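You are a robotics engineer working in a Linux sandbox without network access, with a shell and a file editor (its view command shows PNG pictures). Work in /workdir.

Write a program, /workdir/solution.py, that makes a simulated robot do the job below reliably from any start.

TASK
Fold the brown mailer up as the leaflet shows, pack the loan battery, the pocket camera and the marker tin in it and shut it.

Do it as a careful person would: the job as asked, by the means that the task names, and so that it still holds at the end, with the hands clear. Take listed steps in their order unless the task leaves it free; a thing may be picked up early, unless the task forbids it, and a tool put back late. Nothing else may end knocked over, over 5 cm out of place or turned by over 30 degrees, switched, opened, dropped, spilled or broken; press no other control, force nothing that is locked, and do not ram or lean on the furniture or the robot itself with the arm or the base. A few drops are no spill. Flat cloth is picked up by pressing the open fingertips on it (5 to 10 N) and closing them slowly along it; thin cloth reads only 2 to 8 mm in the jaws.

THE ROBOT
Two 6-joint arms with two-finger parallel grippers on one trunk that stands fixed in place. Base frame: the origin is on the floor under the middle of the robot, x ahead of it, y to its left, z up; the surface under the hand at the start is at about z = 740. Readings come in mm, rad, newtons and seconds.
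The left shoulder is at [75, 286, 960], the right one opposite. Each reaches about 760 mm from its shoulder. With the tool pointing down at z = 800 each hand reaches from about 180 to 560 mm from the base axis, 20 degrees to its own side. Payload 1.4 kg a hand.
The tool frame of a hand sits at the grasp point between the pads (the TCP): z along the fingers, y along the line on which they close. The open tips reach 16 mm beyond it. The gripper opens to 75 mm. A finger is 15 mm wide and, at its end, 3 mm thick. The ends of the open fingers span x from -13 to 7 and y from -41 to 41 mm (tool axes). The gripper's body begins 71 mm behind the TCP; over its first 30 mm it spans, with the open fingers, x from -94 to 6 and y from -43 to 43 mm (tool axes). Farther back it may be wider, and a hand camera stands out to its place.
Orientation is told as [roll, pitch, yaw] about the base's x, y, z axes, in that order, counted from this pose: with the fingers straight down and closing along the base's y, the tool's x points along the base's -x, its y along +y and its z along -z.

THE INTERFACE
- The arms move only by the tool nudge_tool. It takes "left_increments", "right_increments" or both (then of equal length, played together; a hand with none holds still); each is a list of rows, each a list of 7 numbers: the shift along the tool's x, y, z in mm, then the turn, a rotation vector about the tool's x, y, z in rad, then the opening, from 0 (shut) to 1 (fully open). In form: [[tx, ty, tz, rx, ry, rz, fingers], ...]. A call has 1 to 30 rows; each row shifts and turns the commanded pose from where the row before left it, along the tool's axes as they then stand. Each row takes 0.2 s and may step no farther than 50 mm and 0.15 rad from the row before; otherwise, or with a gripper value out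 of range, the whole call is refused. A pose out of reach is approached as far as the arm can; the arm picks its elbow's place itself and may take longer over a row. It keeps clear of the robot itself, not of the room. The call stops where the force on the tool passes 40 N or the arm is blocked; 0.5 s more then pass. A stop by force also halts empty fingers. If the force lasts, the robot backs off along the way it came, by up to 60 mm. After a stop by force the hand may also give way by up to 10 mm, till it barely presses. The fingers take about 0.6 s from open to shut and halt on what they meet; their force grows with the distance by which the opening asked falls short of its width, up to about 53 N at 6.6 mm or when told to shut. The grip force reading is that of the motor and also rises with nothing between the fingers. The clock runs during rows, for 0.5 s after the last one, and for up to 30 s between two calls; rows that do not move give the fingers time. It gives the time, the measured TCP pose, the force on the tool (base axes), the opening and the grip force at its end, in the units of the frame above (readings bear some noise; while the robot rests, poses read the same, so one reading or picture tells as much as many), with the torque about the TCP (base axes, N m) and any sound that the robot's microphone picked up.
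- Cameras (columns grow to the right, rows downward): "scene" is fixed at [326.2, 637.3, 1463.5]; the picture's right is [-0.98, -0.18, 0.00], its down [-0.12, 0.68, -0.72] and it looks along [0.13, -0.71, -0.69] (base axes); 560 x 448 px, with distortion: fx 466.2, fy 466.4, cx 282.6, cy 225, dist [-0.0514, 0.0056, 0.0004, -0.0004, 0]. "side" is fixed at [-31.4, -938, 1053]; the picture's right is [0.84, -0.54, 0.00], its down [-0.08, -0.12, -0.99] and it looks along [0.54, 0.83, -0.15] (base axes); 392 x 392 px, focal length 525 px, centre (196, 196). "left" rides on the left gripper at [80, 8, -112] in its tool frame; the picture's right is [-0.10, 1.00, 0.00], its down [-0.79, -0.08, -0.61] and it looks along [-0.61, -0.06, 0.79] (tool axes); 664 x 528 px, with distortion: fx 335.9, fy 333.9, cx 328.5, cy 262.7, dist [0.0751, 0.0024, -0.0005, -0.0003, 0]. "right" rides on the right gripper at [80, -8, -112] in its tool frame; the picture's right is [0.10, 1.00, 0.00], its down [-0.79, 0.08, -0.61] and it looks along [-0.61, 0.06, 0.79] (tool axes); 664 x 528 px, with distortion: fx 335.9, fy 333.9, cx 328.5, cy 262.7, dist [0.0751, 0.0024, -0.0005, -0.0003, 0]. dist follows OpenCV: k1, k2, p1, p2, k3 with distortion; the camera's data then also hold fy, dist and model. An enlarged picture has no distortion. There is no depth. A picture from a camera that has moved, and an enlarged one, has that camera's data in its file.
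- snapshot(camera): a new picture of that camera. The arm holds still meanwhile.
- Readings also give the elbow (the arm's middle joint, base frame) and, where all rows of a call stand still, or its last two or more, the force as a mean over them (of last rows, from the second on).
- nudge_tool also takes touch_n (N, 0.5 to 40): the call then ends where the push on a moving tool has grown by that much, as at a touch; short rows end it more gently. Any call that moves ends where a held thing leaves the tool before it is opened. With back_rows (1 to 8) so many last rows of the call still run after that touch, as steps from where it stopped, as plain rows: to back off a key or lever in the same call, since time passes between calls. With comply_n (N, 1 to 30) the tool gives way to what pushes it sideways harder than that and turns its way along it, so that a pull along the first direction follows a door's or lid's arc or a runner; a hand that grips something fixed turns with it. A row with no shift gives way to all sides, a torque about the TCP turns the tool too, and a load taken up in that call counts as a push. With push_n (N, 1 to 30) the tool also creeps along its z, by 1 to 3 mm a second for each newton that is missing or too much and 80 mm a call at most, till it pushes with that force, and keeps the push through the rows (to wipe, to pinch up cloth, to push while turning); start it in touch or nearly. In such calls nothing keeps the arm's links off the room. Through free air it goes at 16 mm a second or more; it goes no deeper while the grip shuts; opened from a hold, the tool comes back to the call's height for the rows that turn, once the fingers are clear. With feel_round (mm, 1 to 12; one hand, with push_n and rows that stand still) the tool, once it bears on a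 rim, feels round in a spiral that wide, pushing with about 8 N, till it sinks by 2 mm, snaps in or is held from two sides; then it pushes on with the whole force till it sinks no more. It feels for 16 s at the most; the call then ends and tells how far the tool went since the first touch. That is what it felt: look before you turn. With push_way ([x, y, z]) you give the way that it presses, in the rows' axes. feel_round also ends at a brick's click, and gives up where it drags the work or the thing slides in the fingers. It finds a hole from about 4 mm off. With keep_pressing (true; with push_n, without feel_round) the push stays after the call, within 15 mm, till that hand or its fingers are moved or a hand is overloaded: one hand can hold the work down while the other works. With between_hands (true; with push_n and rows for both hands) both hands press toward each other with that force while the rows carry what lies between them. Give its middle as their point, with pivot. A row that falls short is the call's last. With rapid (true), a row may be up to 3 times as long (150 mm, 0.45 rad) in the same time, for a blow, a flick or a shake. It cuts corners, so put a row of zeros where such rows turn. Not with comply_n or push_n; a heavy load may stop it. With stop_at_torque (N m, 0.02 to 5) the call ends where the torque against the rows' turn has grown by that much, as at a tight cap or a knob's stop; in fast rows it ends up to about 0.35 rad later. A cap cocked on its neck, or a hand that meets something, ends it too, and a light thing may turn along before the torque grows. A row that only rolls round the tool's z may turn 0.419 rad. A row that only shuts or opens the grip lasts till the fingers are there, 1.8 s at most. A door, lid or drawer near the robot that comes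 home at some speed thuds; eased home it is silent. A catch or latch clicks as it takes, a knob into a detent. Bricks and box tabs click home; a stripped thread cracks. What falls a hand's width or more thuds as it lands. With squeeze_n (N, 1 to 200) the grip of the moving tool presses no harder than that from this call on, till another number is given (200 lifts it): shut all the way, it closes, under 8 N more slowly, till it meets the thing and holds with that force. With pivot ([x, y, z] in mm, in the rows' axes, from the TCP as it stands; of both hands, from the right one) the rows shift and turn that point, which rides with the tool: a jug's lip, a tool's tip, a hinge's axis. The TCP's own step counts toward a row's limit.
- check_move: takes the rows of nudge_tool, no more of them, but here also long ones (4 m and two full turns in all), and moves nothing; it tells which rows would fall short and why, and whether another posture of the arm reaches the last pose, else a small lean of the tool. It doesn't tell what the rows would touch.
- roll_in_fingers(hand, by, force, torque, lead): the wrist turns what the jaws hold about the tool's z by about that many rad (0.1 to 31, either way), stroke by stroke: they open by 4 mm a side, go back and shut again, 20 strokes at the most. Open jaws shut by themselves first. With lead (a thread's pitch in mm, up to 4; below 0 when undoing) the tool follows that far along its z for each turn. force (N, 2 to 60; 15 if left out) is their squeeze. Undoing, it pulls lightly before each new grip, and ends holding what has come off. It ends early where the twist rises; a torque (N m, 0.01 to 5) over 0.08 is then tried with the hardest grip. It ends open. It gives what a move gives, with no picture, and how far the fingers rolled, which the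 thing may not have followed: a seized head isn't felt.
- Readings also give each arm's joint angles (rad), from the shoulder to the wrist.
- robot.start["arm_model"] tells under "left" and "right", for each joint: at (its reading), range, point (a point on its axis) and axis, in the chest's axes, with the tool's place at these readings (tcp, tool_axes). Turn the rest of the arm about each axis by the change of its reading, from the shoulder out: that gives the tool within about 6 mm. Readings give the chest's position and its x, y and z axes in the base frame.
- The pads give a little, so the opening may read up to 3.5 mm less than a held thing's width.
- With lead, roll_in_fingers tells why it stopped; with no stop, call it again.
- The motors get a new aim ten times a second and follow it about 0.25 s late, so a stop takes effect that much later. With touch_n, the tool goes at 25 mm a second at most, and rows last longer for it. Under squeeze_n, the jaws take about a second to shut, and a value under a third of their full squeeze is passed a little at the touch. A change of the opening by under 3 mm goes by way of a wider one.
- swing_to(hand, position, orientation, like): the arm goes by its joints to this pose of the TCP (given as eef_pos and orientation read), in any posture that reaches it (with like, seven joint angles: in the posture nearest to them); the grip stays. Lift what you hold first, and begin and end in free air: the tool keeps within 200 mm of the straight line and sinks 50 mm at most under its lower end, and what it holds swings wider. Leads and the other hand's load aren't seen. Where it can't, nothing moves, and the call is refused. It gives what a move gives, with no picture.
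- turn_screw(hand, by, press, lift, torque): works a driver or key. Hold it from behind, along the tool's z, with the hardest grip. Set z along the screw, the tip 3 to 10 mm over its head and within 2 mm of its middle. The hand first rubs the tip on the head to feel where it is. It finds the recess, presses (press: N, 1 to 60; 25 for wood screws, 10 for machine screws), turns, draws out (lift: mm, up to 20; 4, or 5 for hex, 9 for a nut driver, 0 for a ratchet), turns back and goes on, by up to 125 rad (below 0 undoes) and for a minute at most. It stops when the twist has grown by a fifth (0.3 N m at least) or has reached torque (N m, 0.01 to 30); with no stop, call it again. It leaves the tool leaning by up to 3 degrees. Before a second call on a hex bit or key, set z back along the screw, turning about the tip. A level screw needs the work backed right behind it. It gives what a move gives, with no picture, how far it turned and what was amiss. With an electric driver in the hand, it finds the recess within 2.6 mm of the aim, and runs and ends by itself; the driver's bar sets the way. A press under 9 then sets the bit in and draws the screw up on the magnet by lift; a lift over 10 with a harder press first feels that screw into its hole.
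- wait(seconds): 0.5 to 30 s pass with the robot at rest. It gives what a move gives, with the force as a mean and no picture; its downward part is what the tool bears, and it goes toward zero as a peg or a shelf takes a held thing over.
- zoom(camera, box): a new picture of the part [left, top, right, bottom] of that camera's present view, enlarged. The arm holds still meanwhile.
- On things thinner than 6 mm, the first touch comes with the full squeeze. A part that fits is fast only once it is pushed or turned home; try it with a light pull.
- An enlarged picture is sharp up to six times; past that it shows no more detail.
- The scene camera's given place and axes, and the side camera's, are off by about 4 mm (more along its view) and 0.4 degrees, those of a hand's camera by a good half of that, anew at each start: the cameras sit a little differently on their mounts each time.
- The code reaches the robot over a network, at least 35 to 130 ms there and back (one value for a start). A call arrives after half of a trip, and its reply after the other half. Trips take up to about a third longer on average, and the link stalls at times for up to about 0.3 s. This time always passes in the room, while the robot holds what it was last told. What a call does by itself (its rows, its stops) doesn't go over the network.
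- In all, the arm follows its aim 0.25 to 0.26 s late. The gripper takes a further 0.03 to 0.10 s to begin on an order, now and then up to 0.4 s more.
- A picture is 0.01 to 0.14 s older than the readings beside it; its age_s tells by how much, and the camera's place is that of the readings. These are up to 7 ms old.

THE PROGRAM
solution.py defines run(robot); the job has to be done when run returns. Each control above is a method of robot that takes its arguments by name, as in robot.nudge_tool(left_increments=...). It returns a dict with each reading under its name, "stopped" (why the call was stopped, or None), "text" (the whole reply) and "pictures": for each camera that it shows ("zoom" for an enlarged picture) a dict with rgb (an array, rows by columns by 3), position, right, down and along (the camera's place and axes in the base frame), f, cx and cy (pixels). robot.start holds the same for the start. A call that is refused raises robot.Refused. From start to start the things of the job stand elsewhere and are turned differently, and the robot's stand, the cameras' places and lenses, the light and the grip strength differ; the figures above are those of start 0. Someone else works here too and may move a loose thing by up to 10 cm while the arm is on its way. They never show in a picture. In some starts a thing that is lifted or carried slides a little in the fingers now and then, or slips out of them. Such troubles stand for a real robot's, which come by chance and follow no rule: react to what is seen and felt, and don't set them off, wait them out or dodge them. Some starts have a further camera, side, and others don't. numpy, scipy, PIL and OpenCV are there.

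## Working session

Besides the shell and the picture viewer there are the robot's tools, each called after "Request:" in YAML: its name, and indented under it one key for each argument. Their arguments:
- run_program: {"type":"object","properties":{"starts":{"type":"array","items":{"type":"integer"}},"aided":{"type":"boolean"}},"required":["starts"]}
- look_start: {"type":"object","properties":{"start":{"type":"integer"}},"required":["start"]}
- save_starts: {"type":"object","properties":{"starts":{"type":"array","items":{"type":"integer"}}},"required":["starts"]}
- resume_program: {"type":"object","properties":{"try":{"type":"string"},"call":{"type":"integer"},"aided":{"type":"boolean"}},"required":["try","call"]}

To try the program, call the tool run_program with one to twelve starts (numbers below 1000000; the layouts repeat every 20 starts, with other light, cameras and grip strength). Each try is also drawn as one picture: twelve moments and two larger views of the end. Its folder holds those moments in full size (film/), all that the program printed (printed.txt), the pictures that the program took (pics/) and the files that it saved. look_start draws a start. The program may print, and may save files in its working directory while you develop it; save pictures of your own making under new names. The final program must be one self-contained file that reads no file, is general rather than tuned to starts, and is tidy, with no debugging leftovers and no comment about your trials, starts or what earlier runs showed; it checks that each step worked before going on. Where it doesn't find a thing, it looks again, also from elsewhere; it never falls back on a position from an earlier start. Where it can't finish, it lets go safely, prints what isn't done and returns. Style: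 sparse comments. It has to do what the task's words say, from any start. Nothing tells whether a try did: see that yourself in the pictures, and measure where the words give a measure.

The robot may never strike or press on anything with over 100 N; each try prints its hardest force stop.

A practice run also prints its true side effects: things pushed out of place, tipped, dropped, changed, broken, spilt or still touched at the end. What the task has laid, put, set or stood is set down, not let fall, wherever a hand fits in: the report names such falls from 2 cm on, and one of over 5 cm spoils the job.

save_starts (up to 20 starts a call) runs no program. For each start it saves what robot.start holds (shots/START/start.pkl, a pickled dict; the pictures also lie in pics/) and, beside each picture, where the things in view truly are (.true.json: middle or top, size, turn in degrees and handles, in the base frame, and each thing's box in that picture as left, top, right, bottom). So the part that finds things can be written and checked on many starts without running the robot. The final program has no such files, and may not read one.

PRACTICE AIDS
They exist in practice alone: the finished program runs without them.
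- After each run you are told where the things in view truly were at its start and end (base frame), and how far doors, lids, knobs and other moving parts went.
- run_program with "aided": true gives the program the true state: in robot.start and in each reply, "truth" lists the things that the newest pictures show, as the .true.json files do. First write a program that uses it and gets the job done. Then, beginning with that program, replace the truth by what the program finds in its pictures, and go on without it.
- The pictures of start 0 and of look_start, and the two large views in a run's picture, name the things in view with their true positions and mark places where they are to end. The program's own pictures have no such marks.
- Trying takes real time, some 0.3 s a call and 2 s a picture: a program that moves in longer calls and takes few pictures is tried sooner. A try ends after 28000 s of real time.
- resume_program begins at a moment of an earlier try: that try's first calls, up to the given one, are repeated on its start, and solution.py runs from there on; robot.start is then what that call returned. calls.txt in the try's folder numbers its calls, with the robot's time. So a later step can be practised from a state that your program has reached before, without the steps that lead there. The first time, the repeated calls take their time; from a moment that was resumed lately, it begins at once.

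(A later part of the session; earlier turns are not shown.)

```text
truly, parts that move: brown mailer front wall turns from 90 (shut) to 0 (open) degrees: 0 at the start, 0 to 149.3 on the way, 83.8 at the end; brown mailer right inner wall turns from 90 (shut) to 0 (open) degrees: 0 at the start, 0 to 108 on the way, 89.8 at the end; brown mailer right wall top turns from 90 (shut) to 0 (open) degrees: -0 at the start, -0.2 to 100.5 on the way, 89.4 at the end; brown mailer left front ear turns from 90 (shut) to 0 (open) degrees: -0 at the start, -18.4 to 143.3 on the way, 89.4 at the end; brown mailer right front ear turns from 90 (shut) to 0 (open) degrees: -0 at the start, -18.4 to 146.9 on the way, 89.4 at the end; brown mailer right outer wall turns from 90 (shut) to 0 (open) degrees: -0 at the start, -0.1 to 90.5 on the way, 89.5 at the end; brown mailer right back ear turns from 90 (shut) to 0 (open) degrees: 0 at the start, -13.7 to 143.1 on the way, 89.5 at the end; brown mailer left outer wall turns from 90 (shut) to 0 (open) degrees: -0 at the start, -0.6 to 90.5 on the way, 89.5 at the end
The mailer is folded, packed and shut.
END t 1081.6 calls 548 cpu 19

start 49: the program ran to its end; ended at 1092 s after 585 calls; force stops 0; side effects: none; picture: runs/074_start49/film.png
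truly, at the start (base frame, mm): brown mailer middle [383.0, 95.0, 741.0], turned 139.0 degrees; loan battery middle [444.0, 313.0, 753.0], turned -28.0 degrees; brown mailer inside top [381.0, 92.0, 742.0], turned 139.0 degrees; pocket camera middle [434.0, -210.0, 754.0], turned -111.0 degrees; marker tin middle [658.0, -183.0, 752.0], turned 75.0 degrees; marker block middle [309.0, -495.0, 752.0], turned 82.0 degrees; marker block middle [309.0, -595.0, 752.0], turned 6.0 degrees; brown mailer right front ear middle [346.0, 228.0, 741.0], turned to -0.0 degrees (shut 90.0, open 0.0); brown mailer right outer wall middle [292.0, 175.0, 741.0], turned to -0.0 degrees (shut 90.0, open 0.0); brown mailer front wall middle [434.0, 153.0, 741.0], turned to 0.0 degrees (shut 90.0, open 0.0); marker block middle [364.0, -395.0, 752.0], turned 96.0 degrees; brown mailer right wall top middle [270.0, 194.0, 741.0], turned to -0.0 degrees (shut 90.0, open 0.0); brown mailer right inner wall middle [249.0, 212.0, 741.0], turned to 0.0 degrees (shut 90.0, open 0.0); brown mailer right back ear middle [247.0, 114.0, 741.0], turned to 0.0 degrees (shut 90.0, open 0.0); brown mailer back wall middle [332.0, 37.0, 741.0], turned to -0.0 degrees (shut 90.0, open 0.0); marker block middle [444.0, -395.0, 752.0], turned -174.0 degrees
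truly, at the end (base frame, mm): brown mailer middle [423.0, 0.0, 741.0], turned -87.0 degrees; loan battery middle [420.0, 51.0, 755.0], turned 3.0 degrees; brown mailer inside top [427.0, 0.0, 742.0], turned -87.0 degrees; pocket camera middle [429.0, -61.0, 756.0], turned -81.0 degrees; marker tin middle [430.0, -4.0, 754.0], turned 58.0 degrees; marker block middle [364.0, -395.0, 752.0], turned 96.0 degrees; new filter middle [364.0, 425.0, 747.0], turned -90.0 degrees; marker block middle [444.0, -395.0, 752.0], turned -174.0 degrees; marker block middle [309.0, -495.0, 752.0], turned 82.0 degrees; lens hood middle [394.0, 585.0, 864.0], turned -90.0 degrees; cracked filter middle [394.0, 585.0, 861.0], turned -90.0 degrees; imager lens middle [394.0, 585.0, 832.0], turned -90.0 degrees; brown mailer right wall top middle [427.0, -94.0, 793.0], turned to 92.2 degrees (shut 90.0, open 0.0); marker block middle [524.0, -395.0, 752.0], turned -85.0 degrees; brown mailer right front ear middle [397.0, -95.0, 767.0], turned to 89.4 degrees (shut 90.0, open 0.0); brown mailer left wall top middle [419.0, 93.0, 793.0], turned to 93.9 degrees (shut 90.0, open 0.0)
truly, parts that move: brown mailer right front ear turns from 90 (shut) to 0 (open) degrees: -0 at the start, -19.9 to 146.5 on the way, 89.4 at the end; brown mailer right outer wall turns from 90 (shut) to 0 (open) degrees: -0 at the start, -0.2 to 90.5 on the way, 89.5 at the end; brown mailer front wall turns from 90 (shut) to 0 (open) degrees: 0 at the start, 0 to 149.5 on the way, 86.7 at the end; brown mailer right wall top turns from 90 (shut) to 0 (open) degrees: -0 at the start, -0 to 99.9 on the way, 92.2 at the end; brown mailer right inner wall turns from 90 (shut) to 0 (open) degrees: 0 at the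 start, 0 to 107.4 on the way, 87 at the end; brown mailer right back ear turns from 90 (shut) to 0 (open) degrees: 0 at the start, -14.4 to 145.6 on the way, 89.5 at the end; brown mailer back wall turns from 90 (shut) to 0 (open) degrees: -0 at the start, -0.6 to 92.1 on the way, 91.2 at the end; brown mailer left front ear turns from 90 (shut) to 0 (open) degrees: -0 at the start, -19.9 to 147.2 on the way, 89.4 at the end
The mailer is folded, packed and shut.
END t 1091.7 calls 585 cpu 21

start 54: the program ran to its end; ended at 1093 s after 551 calls; force stops 0; side effects: none; picture: runs/074_start54/film.png
truly, at the start (base frame, mm): brown mailer middle [397.0, 129.0, 741.0], turned -105.0 degrees; loan battery middle [466.0, 350.0, 753.0], turned 179.0 degrees; brown mailer inside top [401.0, 128.0, 742.0], turned -105.0 degrees; pocket camera middle [566.0, -256.0, 753.0], turned 8.0 degrees; marker tin middle [519.0, -162.0, 752.0], turned 42.0 degrees; marker block middle [359.0, -445.0, 752.0], turned 82.0 degrees; marker block middle [359.0, -545.0, 752.0], turned 6.0 degrees; marker block middle [414.0, -345.0, 752.0], turned 96.0 degrees; brown mailer left front ear middle [353.0, 260.0, 741.0], turned to -0.0 degrees (shut 90.0, open 0.0); brown mailer front wall middle [323.0, 149.0, 741.0], turned to 0.0 degrees (shut 90.0, open 0.0); marker block middle [359.0, -645.0, 752.0], turned -6.0 degrees; brown mailer left outer wall middle [428.0, 247.0, 741.0], turned to 0.0 degrees (shut 90.0, open 0.0); brown mailer left wall top middle [435.0, 275.0, 741.0], turned to -0.0 degrees (shut 90.0, open 0.0); marker block middle [494.0, -345.0, 752.0], turned -174.0 degrees; brown mailer left inner wall middle [442.0, 302.0, 741.0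], turned to -0.0 degrees (shut 90.0, open 0.0); brown mailer left back ear middle [499.0, 222.0, 741.0], turned to 0.0 degrees (shut 90.0, open 0.0)
truly, at the end (base frame, mm): brown mailer middle [394.0, 40.0, 741.0], turned -90.0 degrees; loan battery middle [394.0, 100.0, 755.0], turned -179.0 degrees; brown mailer inside top [398.0, 40.0, 742.0], turned -90.0 degrees; pocket camera middle [397.0, -21.0, 756.0], turned -81.0 degrees; marker tin middle [398.0, 40.0, 754.0], turned 18.0 degrees; marker block middle [414.0, -345.0, 752.0], turned 96.0 degrees; marker block middle [359.0, -445.0, 752.0], turned 82.0 degrees; brown mailer left wall top middle [394.0, 134.0, 793.0], turned to 89.6 degrees (shut 90.0, open 0.0); brown mailer left front ear middle [362.0, 134.0, 768.0], turned to 89.4 degrees (shut 90.0, open 0.0); new filter middle [414.0, 475.0, 747.0], turned -90.0 degrees; brown mailer left outer wall middle [394.0, 136.0, 767.0], turned to 89.5 degrees (shut 90.0, open 0.0); brown mailer left inner wall middle [394.0, 131.0, 768.0], turned to 89.6 degrees (shut 90.0, open 0.0); brown mailer left lid wing middle [393.0, 127.0, 772.0], turned to 94.1 degrees (shut 90.0, open 0.0); marker block middle [494.0, -345.0, 752.0], turned -174.0 degrees; marker block middle [359.0, -545.0, 752.0], turned 6.0 degrees; brown mailer left back ear middle [422.0, 134.0, 765.0], turned to 89.5 degrees (shut 90.0, open 0.0)
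truly, parts that move: brown mailer left front ear turns from 90 (shut) to 0 (open) degrees: -0 at the start, -20.1 to 145.9 on the way, 89.4 at the end; brown mailer front wall turns from 90 (shut) to 0 (open) degrees: 0 at the start, 0 to 149.5 on the way, 83.9 at the end; brown mailer left outer wall turns from 90 (shut) to 0 (open) degrees: 0 at the start, -0.1 to 90.5 on the way, 89.5 at the end; brown mailer left wall top turns from 90 (shut) to 0 (open) degrees: -0 at the start, -0.2 to 95.5 on the way, 89.6 at the end; brown mailer left inner wall turns from 90 (shut) to 0 (open) degrees: -0 at the start, -0 to 107 on the way, 89.6 at the end; brown mailer left back ear turns from 90 (shut) to 0 (open) degrees: 0 at the start, -13.5 to 151.7 on the way, 89.5 at the end; brown mailer back wall turns from 90 (shut) to 0 (open) degrees: -0 at the start, -0.6 to 92.1 on the way, 91.3 at the end; brown mailer right inner wall turns from 90 (shut) to 0 (open) degrees: -0 at the start, -1.9 to 107.6 on the way, 87.5 at the end
The mailer is folded, packed and shut.
END t 1092.8 calls 551 cpu 22

start 48: the program ran to its end; ended at 1133 s after 616 calls; force stops 0; side effects: none; picture: runs/074_start48/film.png
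truly, at the start (base frame, mm): brown mailer middle [446.0, 58.0, 741.0], turned -58.0 degrees; loan battery middle [708.0, 207.0, 753.0], turned 13.0 degrees; brown mailer inside top [449.0, 60.0, 742.0], turned -58.0 degrees; pocket camera middle [356.0, -228.0, 754.0], turned -100.0 degrees; marker tin middle [688.0, -151.0, 752.0], turned 161.0 degrees; brown mailer left front ear middle [321.0, 117.0, 741.0], turned to -0.0 degrees (shut 90.0, open 0.0); brown mailer left outer wall middle [382.0, 162.0, 741.0], turned to -0.0 degrees (shut 90.0, open 0.0); brown mailer left wall top middle [367.0, 186.0, 741.0], turned to -0.0 degrees (shut 90.0, open 0.0); brown mailer left inner wall middle [352.0, 210.0, 741.0], turned to 0.0 degrees (shut 90.0, open 0.0); brown mailer front wall middle [381.0, 18.0, 741.0], turned to 0.0 degrees (shut 90.0, open 0.0); brown mailer left back ear middle [449.0, 196.0, 741.0], turned to 0.0 degrees (shut 90.0, open 0.0); marker block middle [409.0, -495.0, 752.0], turned 82.0 degrees; brown mailer back wall middle [511.0, 99.0, 741.0], turned to -0.0 degrees (shut 90.0, open 0.0); marker block middle [409.0, -595.0, 752.0], turned 6.0 degrees; marker block middle [464.0, -395.0, 752.0], turned 96.0 degrees; brown mailer right front ear middle [442.0, -79.0, 741.0], turned to -0.0 degrees (shut 90.0, open 0.0)
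truly, at the end (base frame, mm): brown mailer middle [432.0, 7.0, 741.0], turned -88.0 degrees; loan battery middle [435.0, 63.0, 755.0], turned -2.0 degrees; brown mailer inside top [436.0, 7.0, 742.0], turned -88.0 degrees; pocket camera middle [432.0, -49.0, 760.0], turned 177.0 degrees; marker tin middle [440.0, 6.0, 754.0], turned -126.0 degrees; marker block middle [464.0, -395.0, 752.0], turned 96.0 degrees; new filter middle [464.0, 425.0, 747.0], turned -90.0 degrees; marker block middle [409.0, -495.0, 752.0], turned 82.0 degrees; brown mailer left wall top middle [429.0, 101.0, 793.0], turned to 91.2 degrees (shut 90.0, open 0.0); brown mailer left front ear middle [398.0, 99.0, 767.0], turned to 89.4 degrees (shut 90.0, open 0.0); brown mailer right wall top middle [436.0, -87.0, 793.0], turned to 89.9 degrees (shut 90.0, open 0.0); brown mailer right front ear middle [405.0, -88.0, 767.0], turned to 89.4 degrees (shut 90.0, open 0.0); marker block middle [544.0, -395.0, 752.0], turned -174.0 degrees; brown mailer left outer wall middle [429.0, 103.0, 767.0], turned to 89.5 degrees (shut 90.0, open 0.0); brown mailer left inner wall middle [429.0, 98.0, 768.0], turned to 88.0 degrees (shut 90.0, open 0.0); brown mailer left lid wing middle [428.0, 94.0, 772.0], turned to 92.5 degrees (shut 90.0, open 0.0)
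truly, parts that move: brown mailer left front ear turns from 90 (shut) to 0 (open) degrees: -0 at the start, -13.9 to 146.5 on the way, 89.4 at the end; brown mailer left outer wall turns from 90 (shut) to 0 (open) degrees: -0 at the start, -0.4 to 90.5 on the way, 89.5 at the end; brown mailer left wall top turns from 90 (shut) to 0 (open) degrees: -0 at the start, -0.1 to 99.7 on the way, 91.2 at the end; brown mailer left inner wall turns from 90 (shut) to 0 (open) degrees: 0 at the start, 0 to 110.2 on the way, 88 at the end; brown mailer front wall turns from 90 (shut) to 0 (open) degrees: 0 at the start, 0 to 147.7 on the way, 86.6 at the end; brown mailer left back ear turns from 90 (shut) to 0 (open) degrees: 0 at the start, -15.7 to 146.2 on the way, 89.4 at the end; brown mailer back wall turns from 90 (shut) to 0 (open) degrees: -0 at the start, -0.6 to 92.1 on the way, 91.1 at the end; brown mailer right front ear turns from 90 (shut) to 0 (open) degrees: -0 at the start, -13.9 to 149.7 on the way, 89.4 at the end
The mailer is folded, packed and shut.
END t 1133.4 calls 616 cpu 23

start 50: the program ran to its end; ended at 1182 s after 619 calls; force stops 0; side effects: none; picture: runs/074_start50/film.png
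truly, at the start (base frame, mm): brown mailer middle [467.0, 37.0, 741.0], turned -116.0 degrees; loan battery middle [693.0, 303.0, 753.0], turned -99.0 degrees; brown mailer inside top [471.0, 35.0, 742.0], turned -116.0 degrees; pocket camera middle [522.0, -161.0, 754.0], turned 23.0 degrees; marker tin middle [618.0, -160.0, 752.0], turned 147.0 degrees; marker block middle [409.0, -445.0, 752.0], turned 82.0 degrees; brown mailer front wall middle [399.0, 71.0, 741.0], turned to 0.0 degrees (shut 90.0, open 0.0); marker block middle [409.0, -545.0, 752.0], turned 6.0 degrees; brown mailer left front ear middle [451.0, 174.0, 741.0], turned to -0.0 degrees (shut 90.0, open 0.0); brown mailer right front ear middle [348.0, -33.0, 741.0], turned to -0.0 degrees (shut 90.0, open 0.0); marker block middle [464.0, -345.0, 752.0], turned 96.0 degrees; marker block middle [409.0, -645.0, 752.0], turned -6.0 degrees; brown mailer left outer wall middle [522.0, 146.0, 741.0], turned to -0.0 degrees (shut 90.0, open 0.0); brown mailer left wall top middle [534.0, 171.0, 741.0], turned to -0.0 degrees (shut 90.0, open 0.0); brown mailer right outer wall middle [413.0, -72.0, 741.0], turned to -0.0 degrees (shut 90.0, open 0.0); brown mailer left inner wall middle [547.0, 196.0, 741.0], turned to -0.0 degrees (shut 90.0, open 0.0)
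truly, at the end (base frame, mm): brown mailer middle [420.0, 38.0, 741.0], turned -93.0 degrees; loan battery middle [423.0, 94.0, 755.0], turned -5.0 degrees; brown mailer inside top [424.0, 38.0, 742.0], turned -93.0 degrees; pocket camera middle [418.0, -19.0, 756.0], turned 89.0 degrees; marker tin middle [426.0, 36.0, 754.0], turned 125.0 degrees; marker block middle [409.0, -445.0, 752.0], turned 82.0 degrees; marker block middle [464.0, -345.0, 752.0], turned 96.0 degrees; brown mailer left wall top middle [424.0, 132.0, 793.0], turned to 91.6 degrees (shut 90.0, open 0.0); brown mailer left front ear middle [394.0, 133.0, 766.0], turned to 89.4 degrees (shut 90.0, open 0.0); brown mailer left outer wall middle [424.0, 134.0, 767.0], turned to 89.5 degrees (shut 90.0, open 0.0); brown mailer left inner wall middle [424.0, 129.0, 768.0], turned to 87.6 degrees (shut 90.0, open 0.0); brown mailer left lid wing middle [423.0, 124.0, 772.0], turned to 93.4 degrees (shut 90.0, open 0.0); new filter middle [464.0, 475.0, 747.0], turned -90.0 degrees; brown mailer left back ear middle [453.0, 130.0, 765.0], turned to 89.4 degrees (shut 90.0, open 0.0); marker block middle [409.0, -545.0, 752.0], turned 6.0 degrees; marker block middle [544.0, -345.0, 752.0], turned -174.0 degrees
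truly, parts that move: brown mailer front wall turns from 90 (shut) to 0 (open) degrees: 0 at the start, 0 to 148.5 on the way, 87.5 at the end; brown mailer left front ear turns from 90 (shut) to 0 (open) degrees: -0 at the start, -17.1 to 149.9 on the way, 89.4 at the end; brown mailer right front ear turns from 90 (shut) to 0 (open) degrees: -0 at the start, -17.1 to 148.5 on the way, 89.4 at the end; brown mailer left outer wall turns from 90 (shut) to 0 (open) degrees: -0 at the start, -0 to 90.5 on the way, 89.5 at the end; brown mailer left wall top turns from 90 (shut) to 0 (open) degrees: -0 at the start, -0.1 to 100.8 on the way, 91.6 at the end; brown mailer right outer wall turns from 90 (shut) to 0 (open) degrees: -0 at the start, -1 to 90.5 on the way, 89.5 at the end; brown mailer left inner wall turns from 90 (shut) to 0 (open) degrees: -0 at the start, -0 to 108.3 on the way, 87.6 at the end; brown mailer right inner wall turns from 90 (shut) to 0 (open) degrees: -0 at the start, -2.6 to 107.5 on the way, 87.7 at the end
The mailer is folded, packed and shut.
END t 1181.5 calls 619 cpu 27

start 56: the program ran to its end; ended at 1249 s after 630 calls; force stops 0; side effects: none; picture: runs/074_start56/film.png
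truly, at the start (base frame, mm): brown mailer middle [290.0, 19.0, 741.0], turned -74.0 degrees; loan battery middle [528.0, 292.0, 753.0], turned -151.0 degrees; brown mailer inside top [294.0, 20.0, 742.0], turned -74.0 degrees; pocket camera middle [491.0, -225.0, 754.0], turned 49.0 degrees; marker tin middle [260.0, -168.0, 752.0], turned 147.0 degrees; brown mailer right outer wall middle [324.0, -98.0, 741.0], turned to -0.0 degrees (shut 90.0, open 0.0); brown mailer right wall top middle [331.0, -125.0, 741.0], turned to -0.0 degrees (shut 90.0, open 0.0); brown mailer right inner wall middle [339.0, -152.0, 741.0], turned to -0.0 degrees (shut 90.0, open 0.0); brown mailer right front ear middle [249.0, -112.0, 741.0], turned to -0.0 degrees (shut 90.0, open 0.0); brown mailer right back ear middle [394.0, -71.0, 741.0], turned to 0.0 degrees (shut 90.0, open 0.0); brown mailer left back ear middle [331.0, 151.0, 741.0], turned to 0.0 degrees (shut 90.0, open 0.0); brown mailer left outer wall middle [257.0, 137.0, 741.0], turned to 0.0 degrees (shut 90.0, open 0.0); brown mailer front wall middle [217.0, -2.0, 741.0], turned to -0.0 degrees (shut 90.0, open 0.0); brown mailer left wall top middle [249.0, 164.0, 741.0], turned to 0.0 degrees (shut 90.0, open 0.0); brown mailer back wall middle [365.0, 40.0, 741.0], turned to -0.0 degrees (shut 90.0, open 0.0); brown mailer left inner wall middle [242.0, 190.0, 741.0], turned to 0.0 degrees (shut 90.0, open 0.0)
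truly, at the end (base frame, mm): brown mailer middle [426.0, 9.0, 741.0], turned -90.0 degrees; loan battery middle [426.0, 69.0, 755.0], turned 180.0 degrees; brown mailer inside top [430.0, 9.0, 742.0], turned -90.0 degrees; pocket camera middle [431.0, -52.0, 756.0], turned 93.0 degrees; marker tin middle [432.0, 7.0, 754.0], turned 22.0 degrees; marker block middle [364.0, -395.0, 752.0], turned 96.0 degrees; new filter middle [364.0, 425.0, 747.0], turned -90.0 degrees; marker block middle [444.0, -395.0, 752.0], turned -174.0 degrees; marker block middle [309.0, -495.0, 752.0], turned 82.0 degrees; lens hood middle [394.0, 585.0, 864.0], turned -90.0 degrees; imager lens middle [394.0, 585.0, 832.0], turned -90.0 degrees; lamp ring middle [394.0, 585.0, 803.0], turned -90.0 degrees; marker block middle [524.0, -395.0, 752.0], turned -85.0 degrees; brown mailer left wall top middle [425.0, 103.0, 793.0], turned to 91.6 degrees (shut 90.0, open 0.0); brown mailer right wall top middle [426.0, -85.0, 793.0], turned to 92.5 degrees (shut 90.0, open 0.0); brown mailer left front ear middle [394.0, 103.0, 767.0], turned to 89.4 degrees (shut 90.0, open 0.0)
truly, parts that move: brown mailer right outer wall turns from 90 (shut) to 0 (open) degrees: -0 at the start, -0.1 to 90.5 on the way, 89.5 at the end; brown mailer right wall top turns from 90 (shut) to 0 (open) degrees: -0 at the start, -0.1 to 99.2 on the way, 92.5 at the end; brown mailer right inner wall turns from 90 (shut) to 0 (open) degrees: -0 at the start, -1.2 to 98.3 on the way, 86.7 at the end; brown mailer right front ear turns from 90 (shut) to 0 (open) degrees: -0 at the start, -12.4 to 149.3 on the way, 89.4 at the end; brown mailer right back ear turns from 90 (shut) to 0 (open) degrees: 0 at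 the start, -14.8 to 144.4 on the way, 89.5 at the end; brown mailer left back ear turns from 90 (shut) to 0 (open) degrees: 0 at the start, -14.8 to 140.1 on the way, 89.5 at the end; brown mailer left outer wall turns from 90 (shut) to 0 (open) degrees: 0 at the start, 0 to 90.5 on the way, 89.5 at the end; brown mailer front wall turns from 90 (shut) to 0 (open) degrees: -0 at the start, -0 to 146.9 on the way, 84.1 at the end
The mailer is folded, packed and shut.
END t 1249.2 calls 630 cpu 29

start 75: the program ran to its end; ended at 1006 s after 511 calls; force stops 0; side effects: none; picture: runs/074_start75/film.png
truly, at the start (base frame, mm): brown mailer middle [336.0, 102.0, 741.0], turned 55.0 degrees; loan battery middle [405.0, 378.0, 753.0], turned 66.0 degrees; brown mailer inside top [333.0, 104.0, 742.0], turned 55.0 degrees; pocket camera middle [545.0, -171.0, 754.0], turned 86.0 degrees; marker tin middle [557.0, -96.0, 752.0], turned 100.0 degrees; marker block middle [309.0, -495.0, 752.0], turned 6.0 degrees; marker block middle [309.0, -395.0, 752.0], turned 82.0 degrees; marker block middle [309.0, -595.0, 752.0], turned -6.0 degrees; brown mailer right back ear middle [341.0, 240.0, 741.0], turned to 0.0 degrees (shut 90.0, open 0.0); marker block middle [364.0, -295.0, 752.0], turned 96.0 degrees; brown mailer right lid wing middle [272.0, 278.0, 741.0], turned to 0.0 degrees (shut 90.0, open 0.0); brown mailer right outer wall middle [407.0, 201.0, 741.0], turned to -0.0 degrees (shut 90.0, open 0.0); brown mailer back wall middle [273.0, 147.0, 741.0], turned to -0.0 degrees (shut 90.0, open 0.0); brown mailer right wall top middle [423.0, 224.0, 741.0], turned to -0.0 degrees (shut 90.0, open 0.0); marker block middle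 [444.0, -295.0, 752.0], turned -174.0 degrees; brown mailer right inner wall middle [439.0, 247.0, 741.0], turned to -0.0 degrees (shut 90.0, open 0.0)
truly, at the end (base frame, mm): brown mailer middle [423.0, 32.0, 741.0], turned -92.0 degrees; loan battery middle [428.0, 82.0, 755.0], turned 0.0 degrees; brown mailer inside top [427.0, 32.0, 742.0], turned -92.0 degrees; pocket camera middle [602.0, 9.0, 754.0], turned 120.0 degrees; marker tin middle [593.0, -96.0, 752.0], turned 80.0 degrees; marker block middle [309.0, -395.0, 752.0], turned 82.0 degrees; marker block middle [364.0, -295.0, 752.0], turned 96.0 degrees; marker block middle [444.0, -295.0, 752.0], turned -174.0 degrees; marker block middle [309.0, -495.0, 752.0], turned 6.0 degrees; new filter middle [364.0, 525.0, 747.0], turned -90.0 degrees; brown mailer left lid wing middle [481.0, 136.0, 844.0], turned to -1.9 degrees (shut 90.0, open 0.0); brown mailer left wall top middle [427.0, 125.0, 793.0], turned to 88.7 degrees (shut 90.0, open 0.0); brown mailer left front ear middle [397.0, 126.0, 766.0], turned to 89.4 degrees (shut 90.0, open 0.0); marker block middle [524.0, -295.0, 752.0], turned -85.0 degrees; brown mailer left outer wall middle [427.0, 128.0, 767.0], turned to 89.4 degrees (shut 90.0, open 0.0); brown mailer left inner wall middle [426.0, 123.0, 768.0], turned to 90.5 degrees (shut 90.0, open 0.0)
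truly, parts that move: brown mailer right back ear turns from 90 (shut) to 0 (open) degrees: 0 at the start, -14.7 to 146.2 on the way, 89.4 at the end; brown mailer right lid wing turns from 90 (shut) to 0 (open) degrees: 0 at the start, -1.5 to 15.2 on the way, 3.1 at the end; brown mailer right outer wall turns from 90 (shut) to 0 (open) degrees: -0 at the start, -0.1 to 90.5 on the way, 89.4 at the end; brown mailer back wall turns from 90 (shut) to 0 (open) degrees: -0 at the start, -0.6 to 92.1 on the way, 85.9 at the end; brown mailer right wall top turns from 90 (shut) to 0 (open) degrees: -0 at the start, -0.2 to 100.4 on the way, 87.8 at the end; brown mailer right inner wall turns from 90 (shut) to 0 (open) degrees: -0 at the start, -0.1 to 108.6 on the way, 91.4 at the end; brown mailer lid turns from 90 (shut) to 0 (open) degrees: -0 at the start, -0 to 18 on the way, 5.1 at the end; brown mailer tuck flap turns from 90 (shut) to 0 (open) degrees: -0 at the start, -0 to -0 on the way, -0 at the end
Stopped: could not pack the camera. Not done: pack the battery, the camera and the tin; fold the wings; shut the lid.
END t 1005.5 calls 511 cpu 30
```

```bash
cd /workdir/dev; for d in ../runs/074_*; do echo "== $d"; grep -E "While|LEFT|TRACKBAD|ITEMBAD|HEARD.*thud|gaps|realign" $d/notes.txt | cut -c1-170; grep STEP $d/notes.txt | sed 's/.*STEP //' | sort | uniq -c | awk '$1>1' | tr '\n' ';'; echo; done
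```

```text
== ../runs/074_start40
   534 gaps [np.float64(0.5), np.float64(-0.5)]
   543 gaps [np.float64(-0.5), np.float64(0.5)]
      3 lift a side flap;      2 start a wing;
== ../runs/074_start41
While trying to straighten the wing: the fingers missed the card
  190 SEE t+=9 i+=1 fe-=-3 | moved -41,-6,2 | err 9.5,-1.3,0.3 lid:+4 fe+:+3 t+:+12 fe-:+3 o-:+3 w-:+4 1.5s t=370 TRACKBAD
   190 realign -36 -1 2
  206 SEE  | moved -11,3,-1 | err 5.4,-0.4,-0.2 lid:+4 fe+:+3 t+:+6 fe-:+3 w-:+5 0.7s t=398 TRACKBAD
  241 SEE  | moved 0,-0,0 | err -0.2,-0.4,-0.2 B:-5 lid:+7 fe+:+3 be+:+6 0.2s t=475 TRACKBAD
   538 gaps [np.float64(1.5), np.float64(-3.5)]
  543 SEE  | moved -1,1,-1 | err 0.1,-0.2,-0.0 lid:-8 0.2s t=1018 TRACKBAD
   547 gaps [np.float64(0.5), np.float64(-3.5)]
      2 lift a side flap;      2 start a wing;      2 straighten the wing;
== ../runs/074_start43
   193 realign -2 -66 0
  222 SEE F=90 | moved 1,2,1 | err -1.7,-0.2,-0.2 lid:+3 fe-:+9 be-:+6 0.3s t=444 TRACKBAD
  235 SEE B=82 lid=7 w+=-2 | moved 2,0,0 | err -0.9,0.3,-0.2 lid:+3 fe-:+9 be-:+6 0.2s t=465 TRACKBAD
  246 SEE  | moved 1,-0,0 | err -1.0,-0.6,0.1 fe-:+9 be-:+6 0.2s t=494 TRACKBAD
  257 SEE  | moved 1,1,-0 | err 0.0,0.6,-0.4 fe-:+9 be-:+6 0.2s t=522 TRACKBAD
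  473 SEE w-=33 | moved -0,-0,0 | err 0.5,0.4,-0.0 w-:+10 0.1s t=912 TRACKBAD
   484 realign -7 16 8
   563 gaps [np.float64(-1.5), np.float64(-3.5)]
  568 SEE  | moved 1,2,-0 | err -0.2,-0.2,-0.1 lid:-7 0.2s t=1089 TRACKBAD
   572 gaps [np.float64(-0.5), np.float64(-3.5)]
      2 start a wing;
== ../runs/074_start44
   42 FOUND camera right [-2.1  6.2] 2 0.98  ITEMBAD
  76 SEE  | moved 34,22,-14 | err 4.8,-0.6,0.7  0.1s t=114 TRACKBAD
While trying to move the tin: it has moved
  217 SEE B=37 lid=1 | moved 2,-1,-1 | err -1.0,-1.1,-0.7 w-:+9 0.3s t=374 TRACKBAD
   584 gaps [np.float64(-0.5), np.float64(-2.5)]
   593 gaps [np.float64(-1.5), np.float64(-2.5)]
      3 lift a side flap;      2 start a wing;
== ../runs/074_start45
   42 FOUND camera right [ 5.2 -9.9] -10 0.95  ITEMBAD
   45 FOUND camera right [ 6.1 -5.5] 1 1.0  ITEMBAD
   131 LEFT stopped in row 9 (left hand): the held t
While trying to move the battery: it is not in the fingers
While trying to straighten the wing: the fingers missed the card
   285 realign -38 -11 -2
   533 FOUND tin right [61.5  4.9] 0 0.61 ('wheel', 46, 24, 46) ITEMBAD
  598 SEE w+=32 | moved -1,2,-1 | err -0.9,-1.6,1.2 B:-3 lid:+5 w+:+23 0.1s t=1143 TRACKBAD
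While trying to fold the tuck flap: the fingers missed the card
   679 gaps [np.float64(-0.5), np.float64(0.5)]
  697 SEE lid=2 | moved -4,20,-1 | err -1.2,-0.5,0.7 lid:-3 tuck:+8 0.2s t=1330 TRACKBAD
   697 realign -5 30 1
   776 gaps [np.float64(-0.5), np.float64(-2.5)]
  781 SEE  | moved -1,2,-1 | err 0.1,-0.2,0.3 lid:-10 0.2s t=1486 TRACKBAD
   785 gaps [np.float64(-1.0), np.float64(-2.5)]
      3 fold the tuck flap;      3 lift a side flap;      2 start a wing;      2 straighten the wing;      2 tuck the flap in;
== ../runs/074_start47
   38 FOUND camera left [-12.5   1. ] -175 0.89  ITEMBAD
   536 gaps [np.float64(1.5), np.float64(-2.5)]
   545 gaps [np.float64(1.0), np.float64(-3.5)]
      3 lift a side flap;      2 start a wing;
== ../runs/074_start48
   45 FOUND tin left [ 5.8 -7.6] 0 1.0  ITEMBAD
   84 LEFT stopped in row 9 (right hand): the held 
While trying to move the camera: it is not in the fingers
While trying to straighten the wing: the fingers missed the card
   193 realign -37 -18 1
   403 FOUND camera right [ 7.  -8.7] 85 0.97 ('camera', 36, 28, 36) ITEMBAD
   405 FOUND camera right [ 6.4 -7.5] 85 0.97 ('camera', 36, 28, 36) ITEMBAD
   445 LEFT stopped in row 9 (right hand): the held 
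While trying to pack the tin: it is not in the fingers
   468 FOUND tin right [78.5 80.2] 0 0.83 ('wheel', 46, 24, 46) ITEMBAD
   604 gaps [np.float64(0.5), np.float64(-2.5)]
   613 gaps [np.float64(-0.5), np.float64(-2.5)]
      2 lift a side flap;      2 start a wing;      2 straighten the wing;
== ../runs/074_start49
  192 SEE B=38 lid=1 | moved 4,1,-3 | err -0.7,-0.1,0.4 w-:+7 0.2s t=339 TRACKBAD
   204 realign 11 -62 -2
  233 SEE F=89 | moved 0,2,0 | err -0.8,-2.0,-0.5 fe+:+8 fe-:+8 0.3s t=462 TRACKBAD
  246 SEE B=79 lid=5 w-=-2 | moved -0,3,1 | err -0.7,-0.8,0.2 fe-:+8 0.2s t=483 TRACKBAD
While trying to pack the tin: it has moved
  469 SEE w-=33 | moved 2,1,-0 | err -0.3,-1.5,-0.0 w-:+14 0.1s t=889 TRACKBAD
  500 SEE w+=32 | moved 2,0,-0 | err 0.8,0.2,-0.2 w+:+21 0.1s t=940 TRACKBAD
   573 gaps [np.float64(-2.5), np.float64(-3.0)]
   582 gaps [np.float64(-2.5), np.float64(-2.5)]
      3 lift a side flap;      2 start a wing;
== ../runs/074_start50
   38 FOUND camera left [-9.1  1.2] 2 0.88  ITEMBAD
  172 SEE B=37 lid=1 w-=16 | moved 5,-1,-1 | err -1.1,0.6,-0.6 w-:+19 0.2s t=309 TRACKBAD
While trying to straighten the wing: the fingers missed the card
   387 LEFT stopped in row 9 (left hand): the held t
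While trying to pack the battery: it is not in the fingers
   408 FOUND battery left [-2.2  5.7] -1 0.93  ITEMBAD
   415 LEFT stopped in row 11 (left hand): the held 
While trying to pack the battery: it is not in the fingers
   607 gaps [np.float64(0.5), np.float64(-3.5)]
  612 SEE  | moved -1,1,-0 | err -0.2,0.3,0.1 lid:-10 0.3s t=1169 TRACKBAD
   616 gaps [np.float64(0.5), np.float64(-3.5)]
      4 lift a side flap;      2 start a wing;      2 straighten the wing;
== ../runs/074_start54
   44 FOUND camera right [ -0.1 -12.1] -5 0.77  ITEMBAD
   47 FOUND camera right [ 1.8 -6.1] -3 0.82  ITEMBAD
   38 FOUND tin left [0.5 9.4] 0 1.0  ITEMBAD
   44 FOUND tin right [-9.   4.9] 0 1.0  ITEMBAD
  181 SEE F=89 | moved -1,3,0 | err 0.1,-1.2,-0.3 fe+:+8 0.1s t=380 TRACKBAD
While trying to straighten the wing: the fingers missed the card
  196 SEE t+=9 | moved -27,-3,3 | err -0.1,-2.1,0.0 t+:+13 fe-:+8 2.7s t=406 TRACKBAD
  209 SEE B=74 lid=8 w-=-2 | moved 0,5,-2 | err -0.5,-0.4,0.5 fe-:+8 0.5s t=430 TRACKBAD
   377 FOUND camera right [ -0.6 -20.5] 3 0.81  ITEMBAD
   539 gaps [np.float64(1.5), np.float64(-3.0)]
  544 SEE  | moved 0,1,-2 | err -0.9,-0.5,0.3 lid:-7 0.2s t=1080 TRACKBAD
   548 gaps [np.float64(0.5), np.float64(-1.5)]
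      2 lift a side flap;      2 start a wing;      2 straighten the wing;
== ../runs/074_start56
  146 SEE B=39 lid=1 | moved 4,2,-2 | err 0.4,0.1,0.1 w-:+24 0.2s t=272 TRACKBAD
   169 LEFT stopped in row 8 (left hand): the held t
While trying to move the battery: it is not in the fingers
   221 FOUND tin right [ 6.6 53.7] 0 0.75 ('bare tin', 46, 46, 24) ITEMBAD
   246 realign 7 -67 0
  275 SEE F=88 fe+=-1 fe-=-1 | moved -2,3,1 | err 0.5,-1.3,-1.0 w-:+35 0.3s t=565 TRACKBAD
  288 SEE w-=-2 | moved -1,1,1 | err 0.5,-0.3,-0.8 fe-:+24 0.2s t=586 TRACKBAD
   618 gaps [np.float64(-1.5), np.float64(-3.0)]
   627 gaps [np.float64(-2.5), np.float64(-3.0)]
      4 lift a side flap;      2 start a wing;
== ../runs/074_start75
   34 FOUND camera left [-6.2 13.4] -1 0.88  ITEMBAD
   94 FOUND tin right [ 4.3 -4.7] 0 1.0  ITEMBAD
   227 realign 4 -73 3
While trying to pack the camera: there is no way to move it aside
While trying to pack the camera: there is no way to move it aside
While trying to pack the camera: there is no way to move it aside
While trying to pack the camera: there is no way to move it aside
While trying to pack the camera: there is no way to move it aside
      3 lift a side flap;
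```

```bash
cd /workdir/dev; sed -n '/STAGE pack/,$p' ../runs/074_start75/notes.txt | cut -c1-200 | head -70; grep -n "aside\|spots" ../runs/074_start75/notes.txt | head -20
```

```text
   406 STAGE pack the battery, the camera and the tin 
   410 support 398 41
  410 SEE  | moved 0,1,1 | err -0.9,-0.9,-0.6 w+:-3 0.1s t=804 
   413 FOUND battery left [ 4.4 -0.4] -1 1.0  
   415 hover battery 1.0 [-1.6  0.1 -0.1]
   418 width battery 39.4
   419 detour 142 1
   420 width battery 39.4
   421 put battery [-0.6  0.7 -0.3]
   428 support 413 51
  428 SEE  | moved -3,-2,-1 | err -0.2,-0.1,-0.3 w+:-3 0.1s t=833 
   428 shows battery 27 0
   429 detour 170 2
   432 MISSED camera right [318.4 146.1]
   432 detour 180 1
   435 FOUND camera right [-0.9 -2.3] -2 1.0  
While trying to pack the camera: there is no way to move it aside
   444 support 397 52
  444 SEE  | moved 0,0,0 | err -0.7,-0.4,-0.2 w+:-3 0.1s t=866 
   445 detour 170 2
   448 MISSED camera right [319.  150.4]
   448 detour 180 1
   451 FOUND camera right [ 0.  -1.7] -2 1.0  
While trying to pack the camera: there is no way to move it aside
   460 support 399 46
  460 SEE  | moved 1,0,0 | err -0.2,-0.4,-0.3 w+:-3 0.1s t=899 
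   461 detour 170 2
   464 MISSED camera right [316.8 150.6]
   464 detour 180 1
   467 FOUND camera right [-1.2 -2.3] -2 1.0  
While trying to pack the camera: there is no way to move it aside
   476 support 414 68
  476 SEE  | moved 0,0,0 | err 0.1,0.2,-0.9 w+:-3 0.1s t=932 
   477 detour 170 2
   480 MISSED camera right [320.6 148.6]
   480 detour 180 1
   483 FOUND camera right [-0.8 -3. ] -2 1.0  
While trying to pack the camera: there is no way to move it aside
   492 support 415 45
  492 SEE  | moved -0,-0,1 | err -0.2,-0.6,-0.3 w+:-3 0.1s t=965 
   493 detour 170 2
   496 MISSED camera right [320.7 150. ]
   496 detour 180 1
   499 FOUND camera right [-1.3 -2.6] -2 1.0  
While trying to pack the camera: there is no way to move it aside
   508 support 395 52
  508 SEE  | moved 0,1,0 | err -0.3,-0.5,-0.3 w+:-3 0.1s t=998 
Stopped: could not pack the camera. Not done: pack the battery, the camera and the tin; fold the wings; shut the lid.
END t 1005.5 calls 511 cpu 30
166:While trying to pack the camera: there is no way to move it aside
173:While trying to pack the camera: there is no way to move it aside
180:While trying to pack the camera: there is no way to move it aside
187:While trying to pack the camera: there is no way to move it aside
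194:While trying to pack the camera: there is no way to move it aside
```

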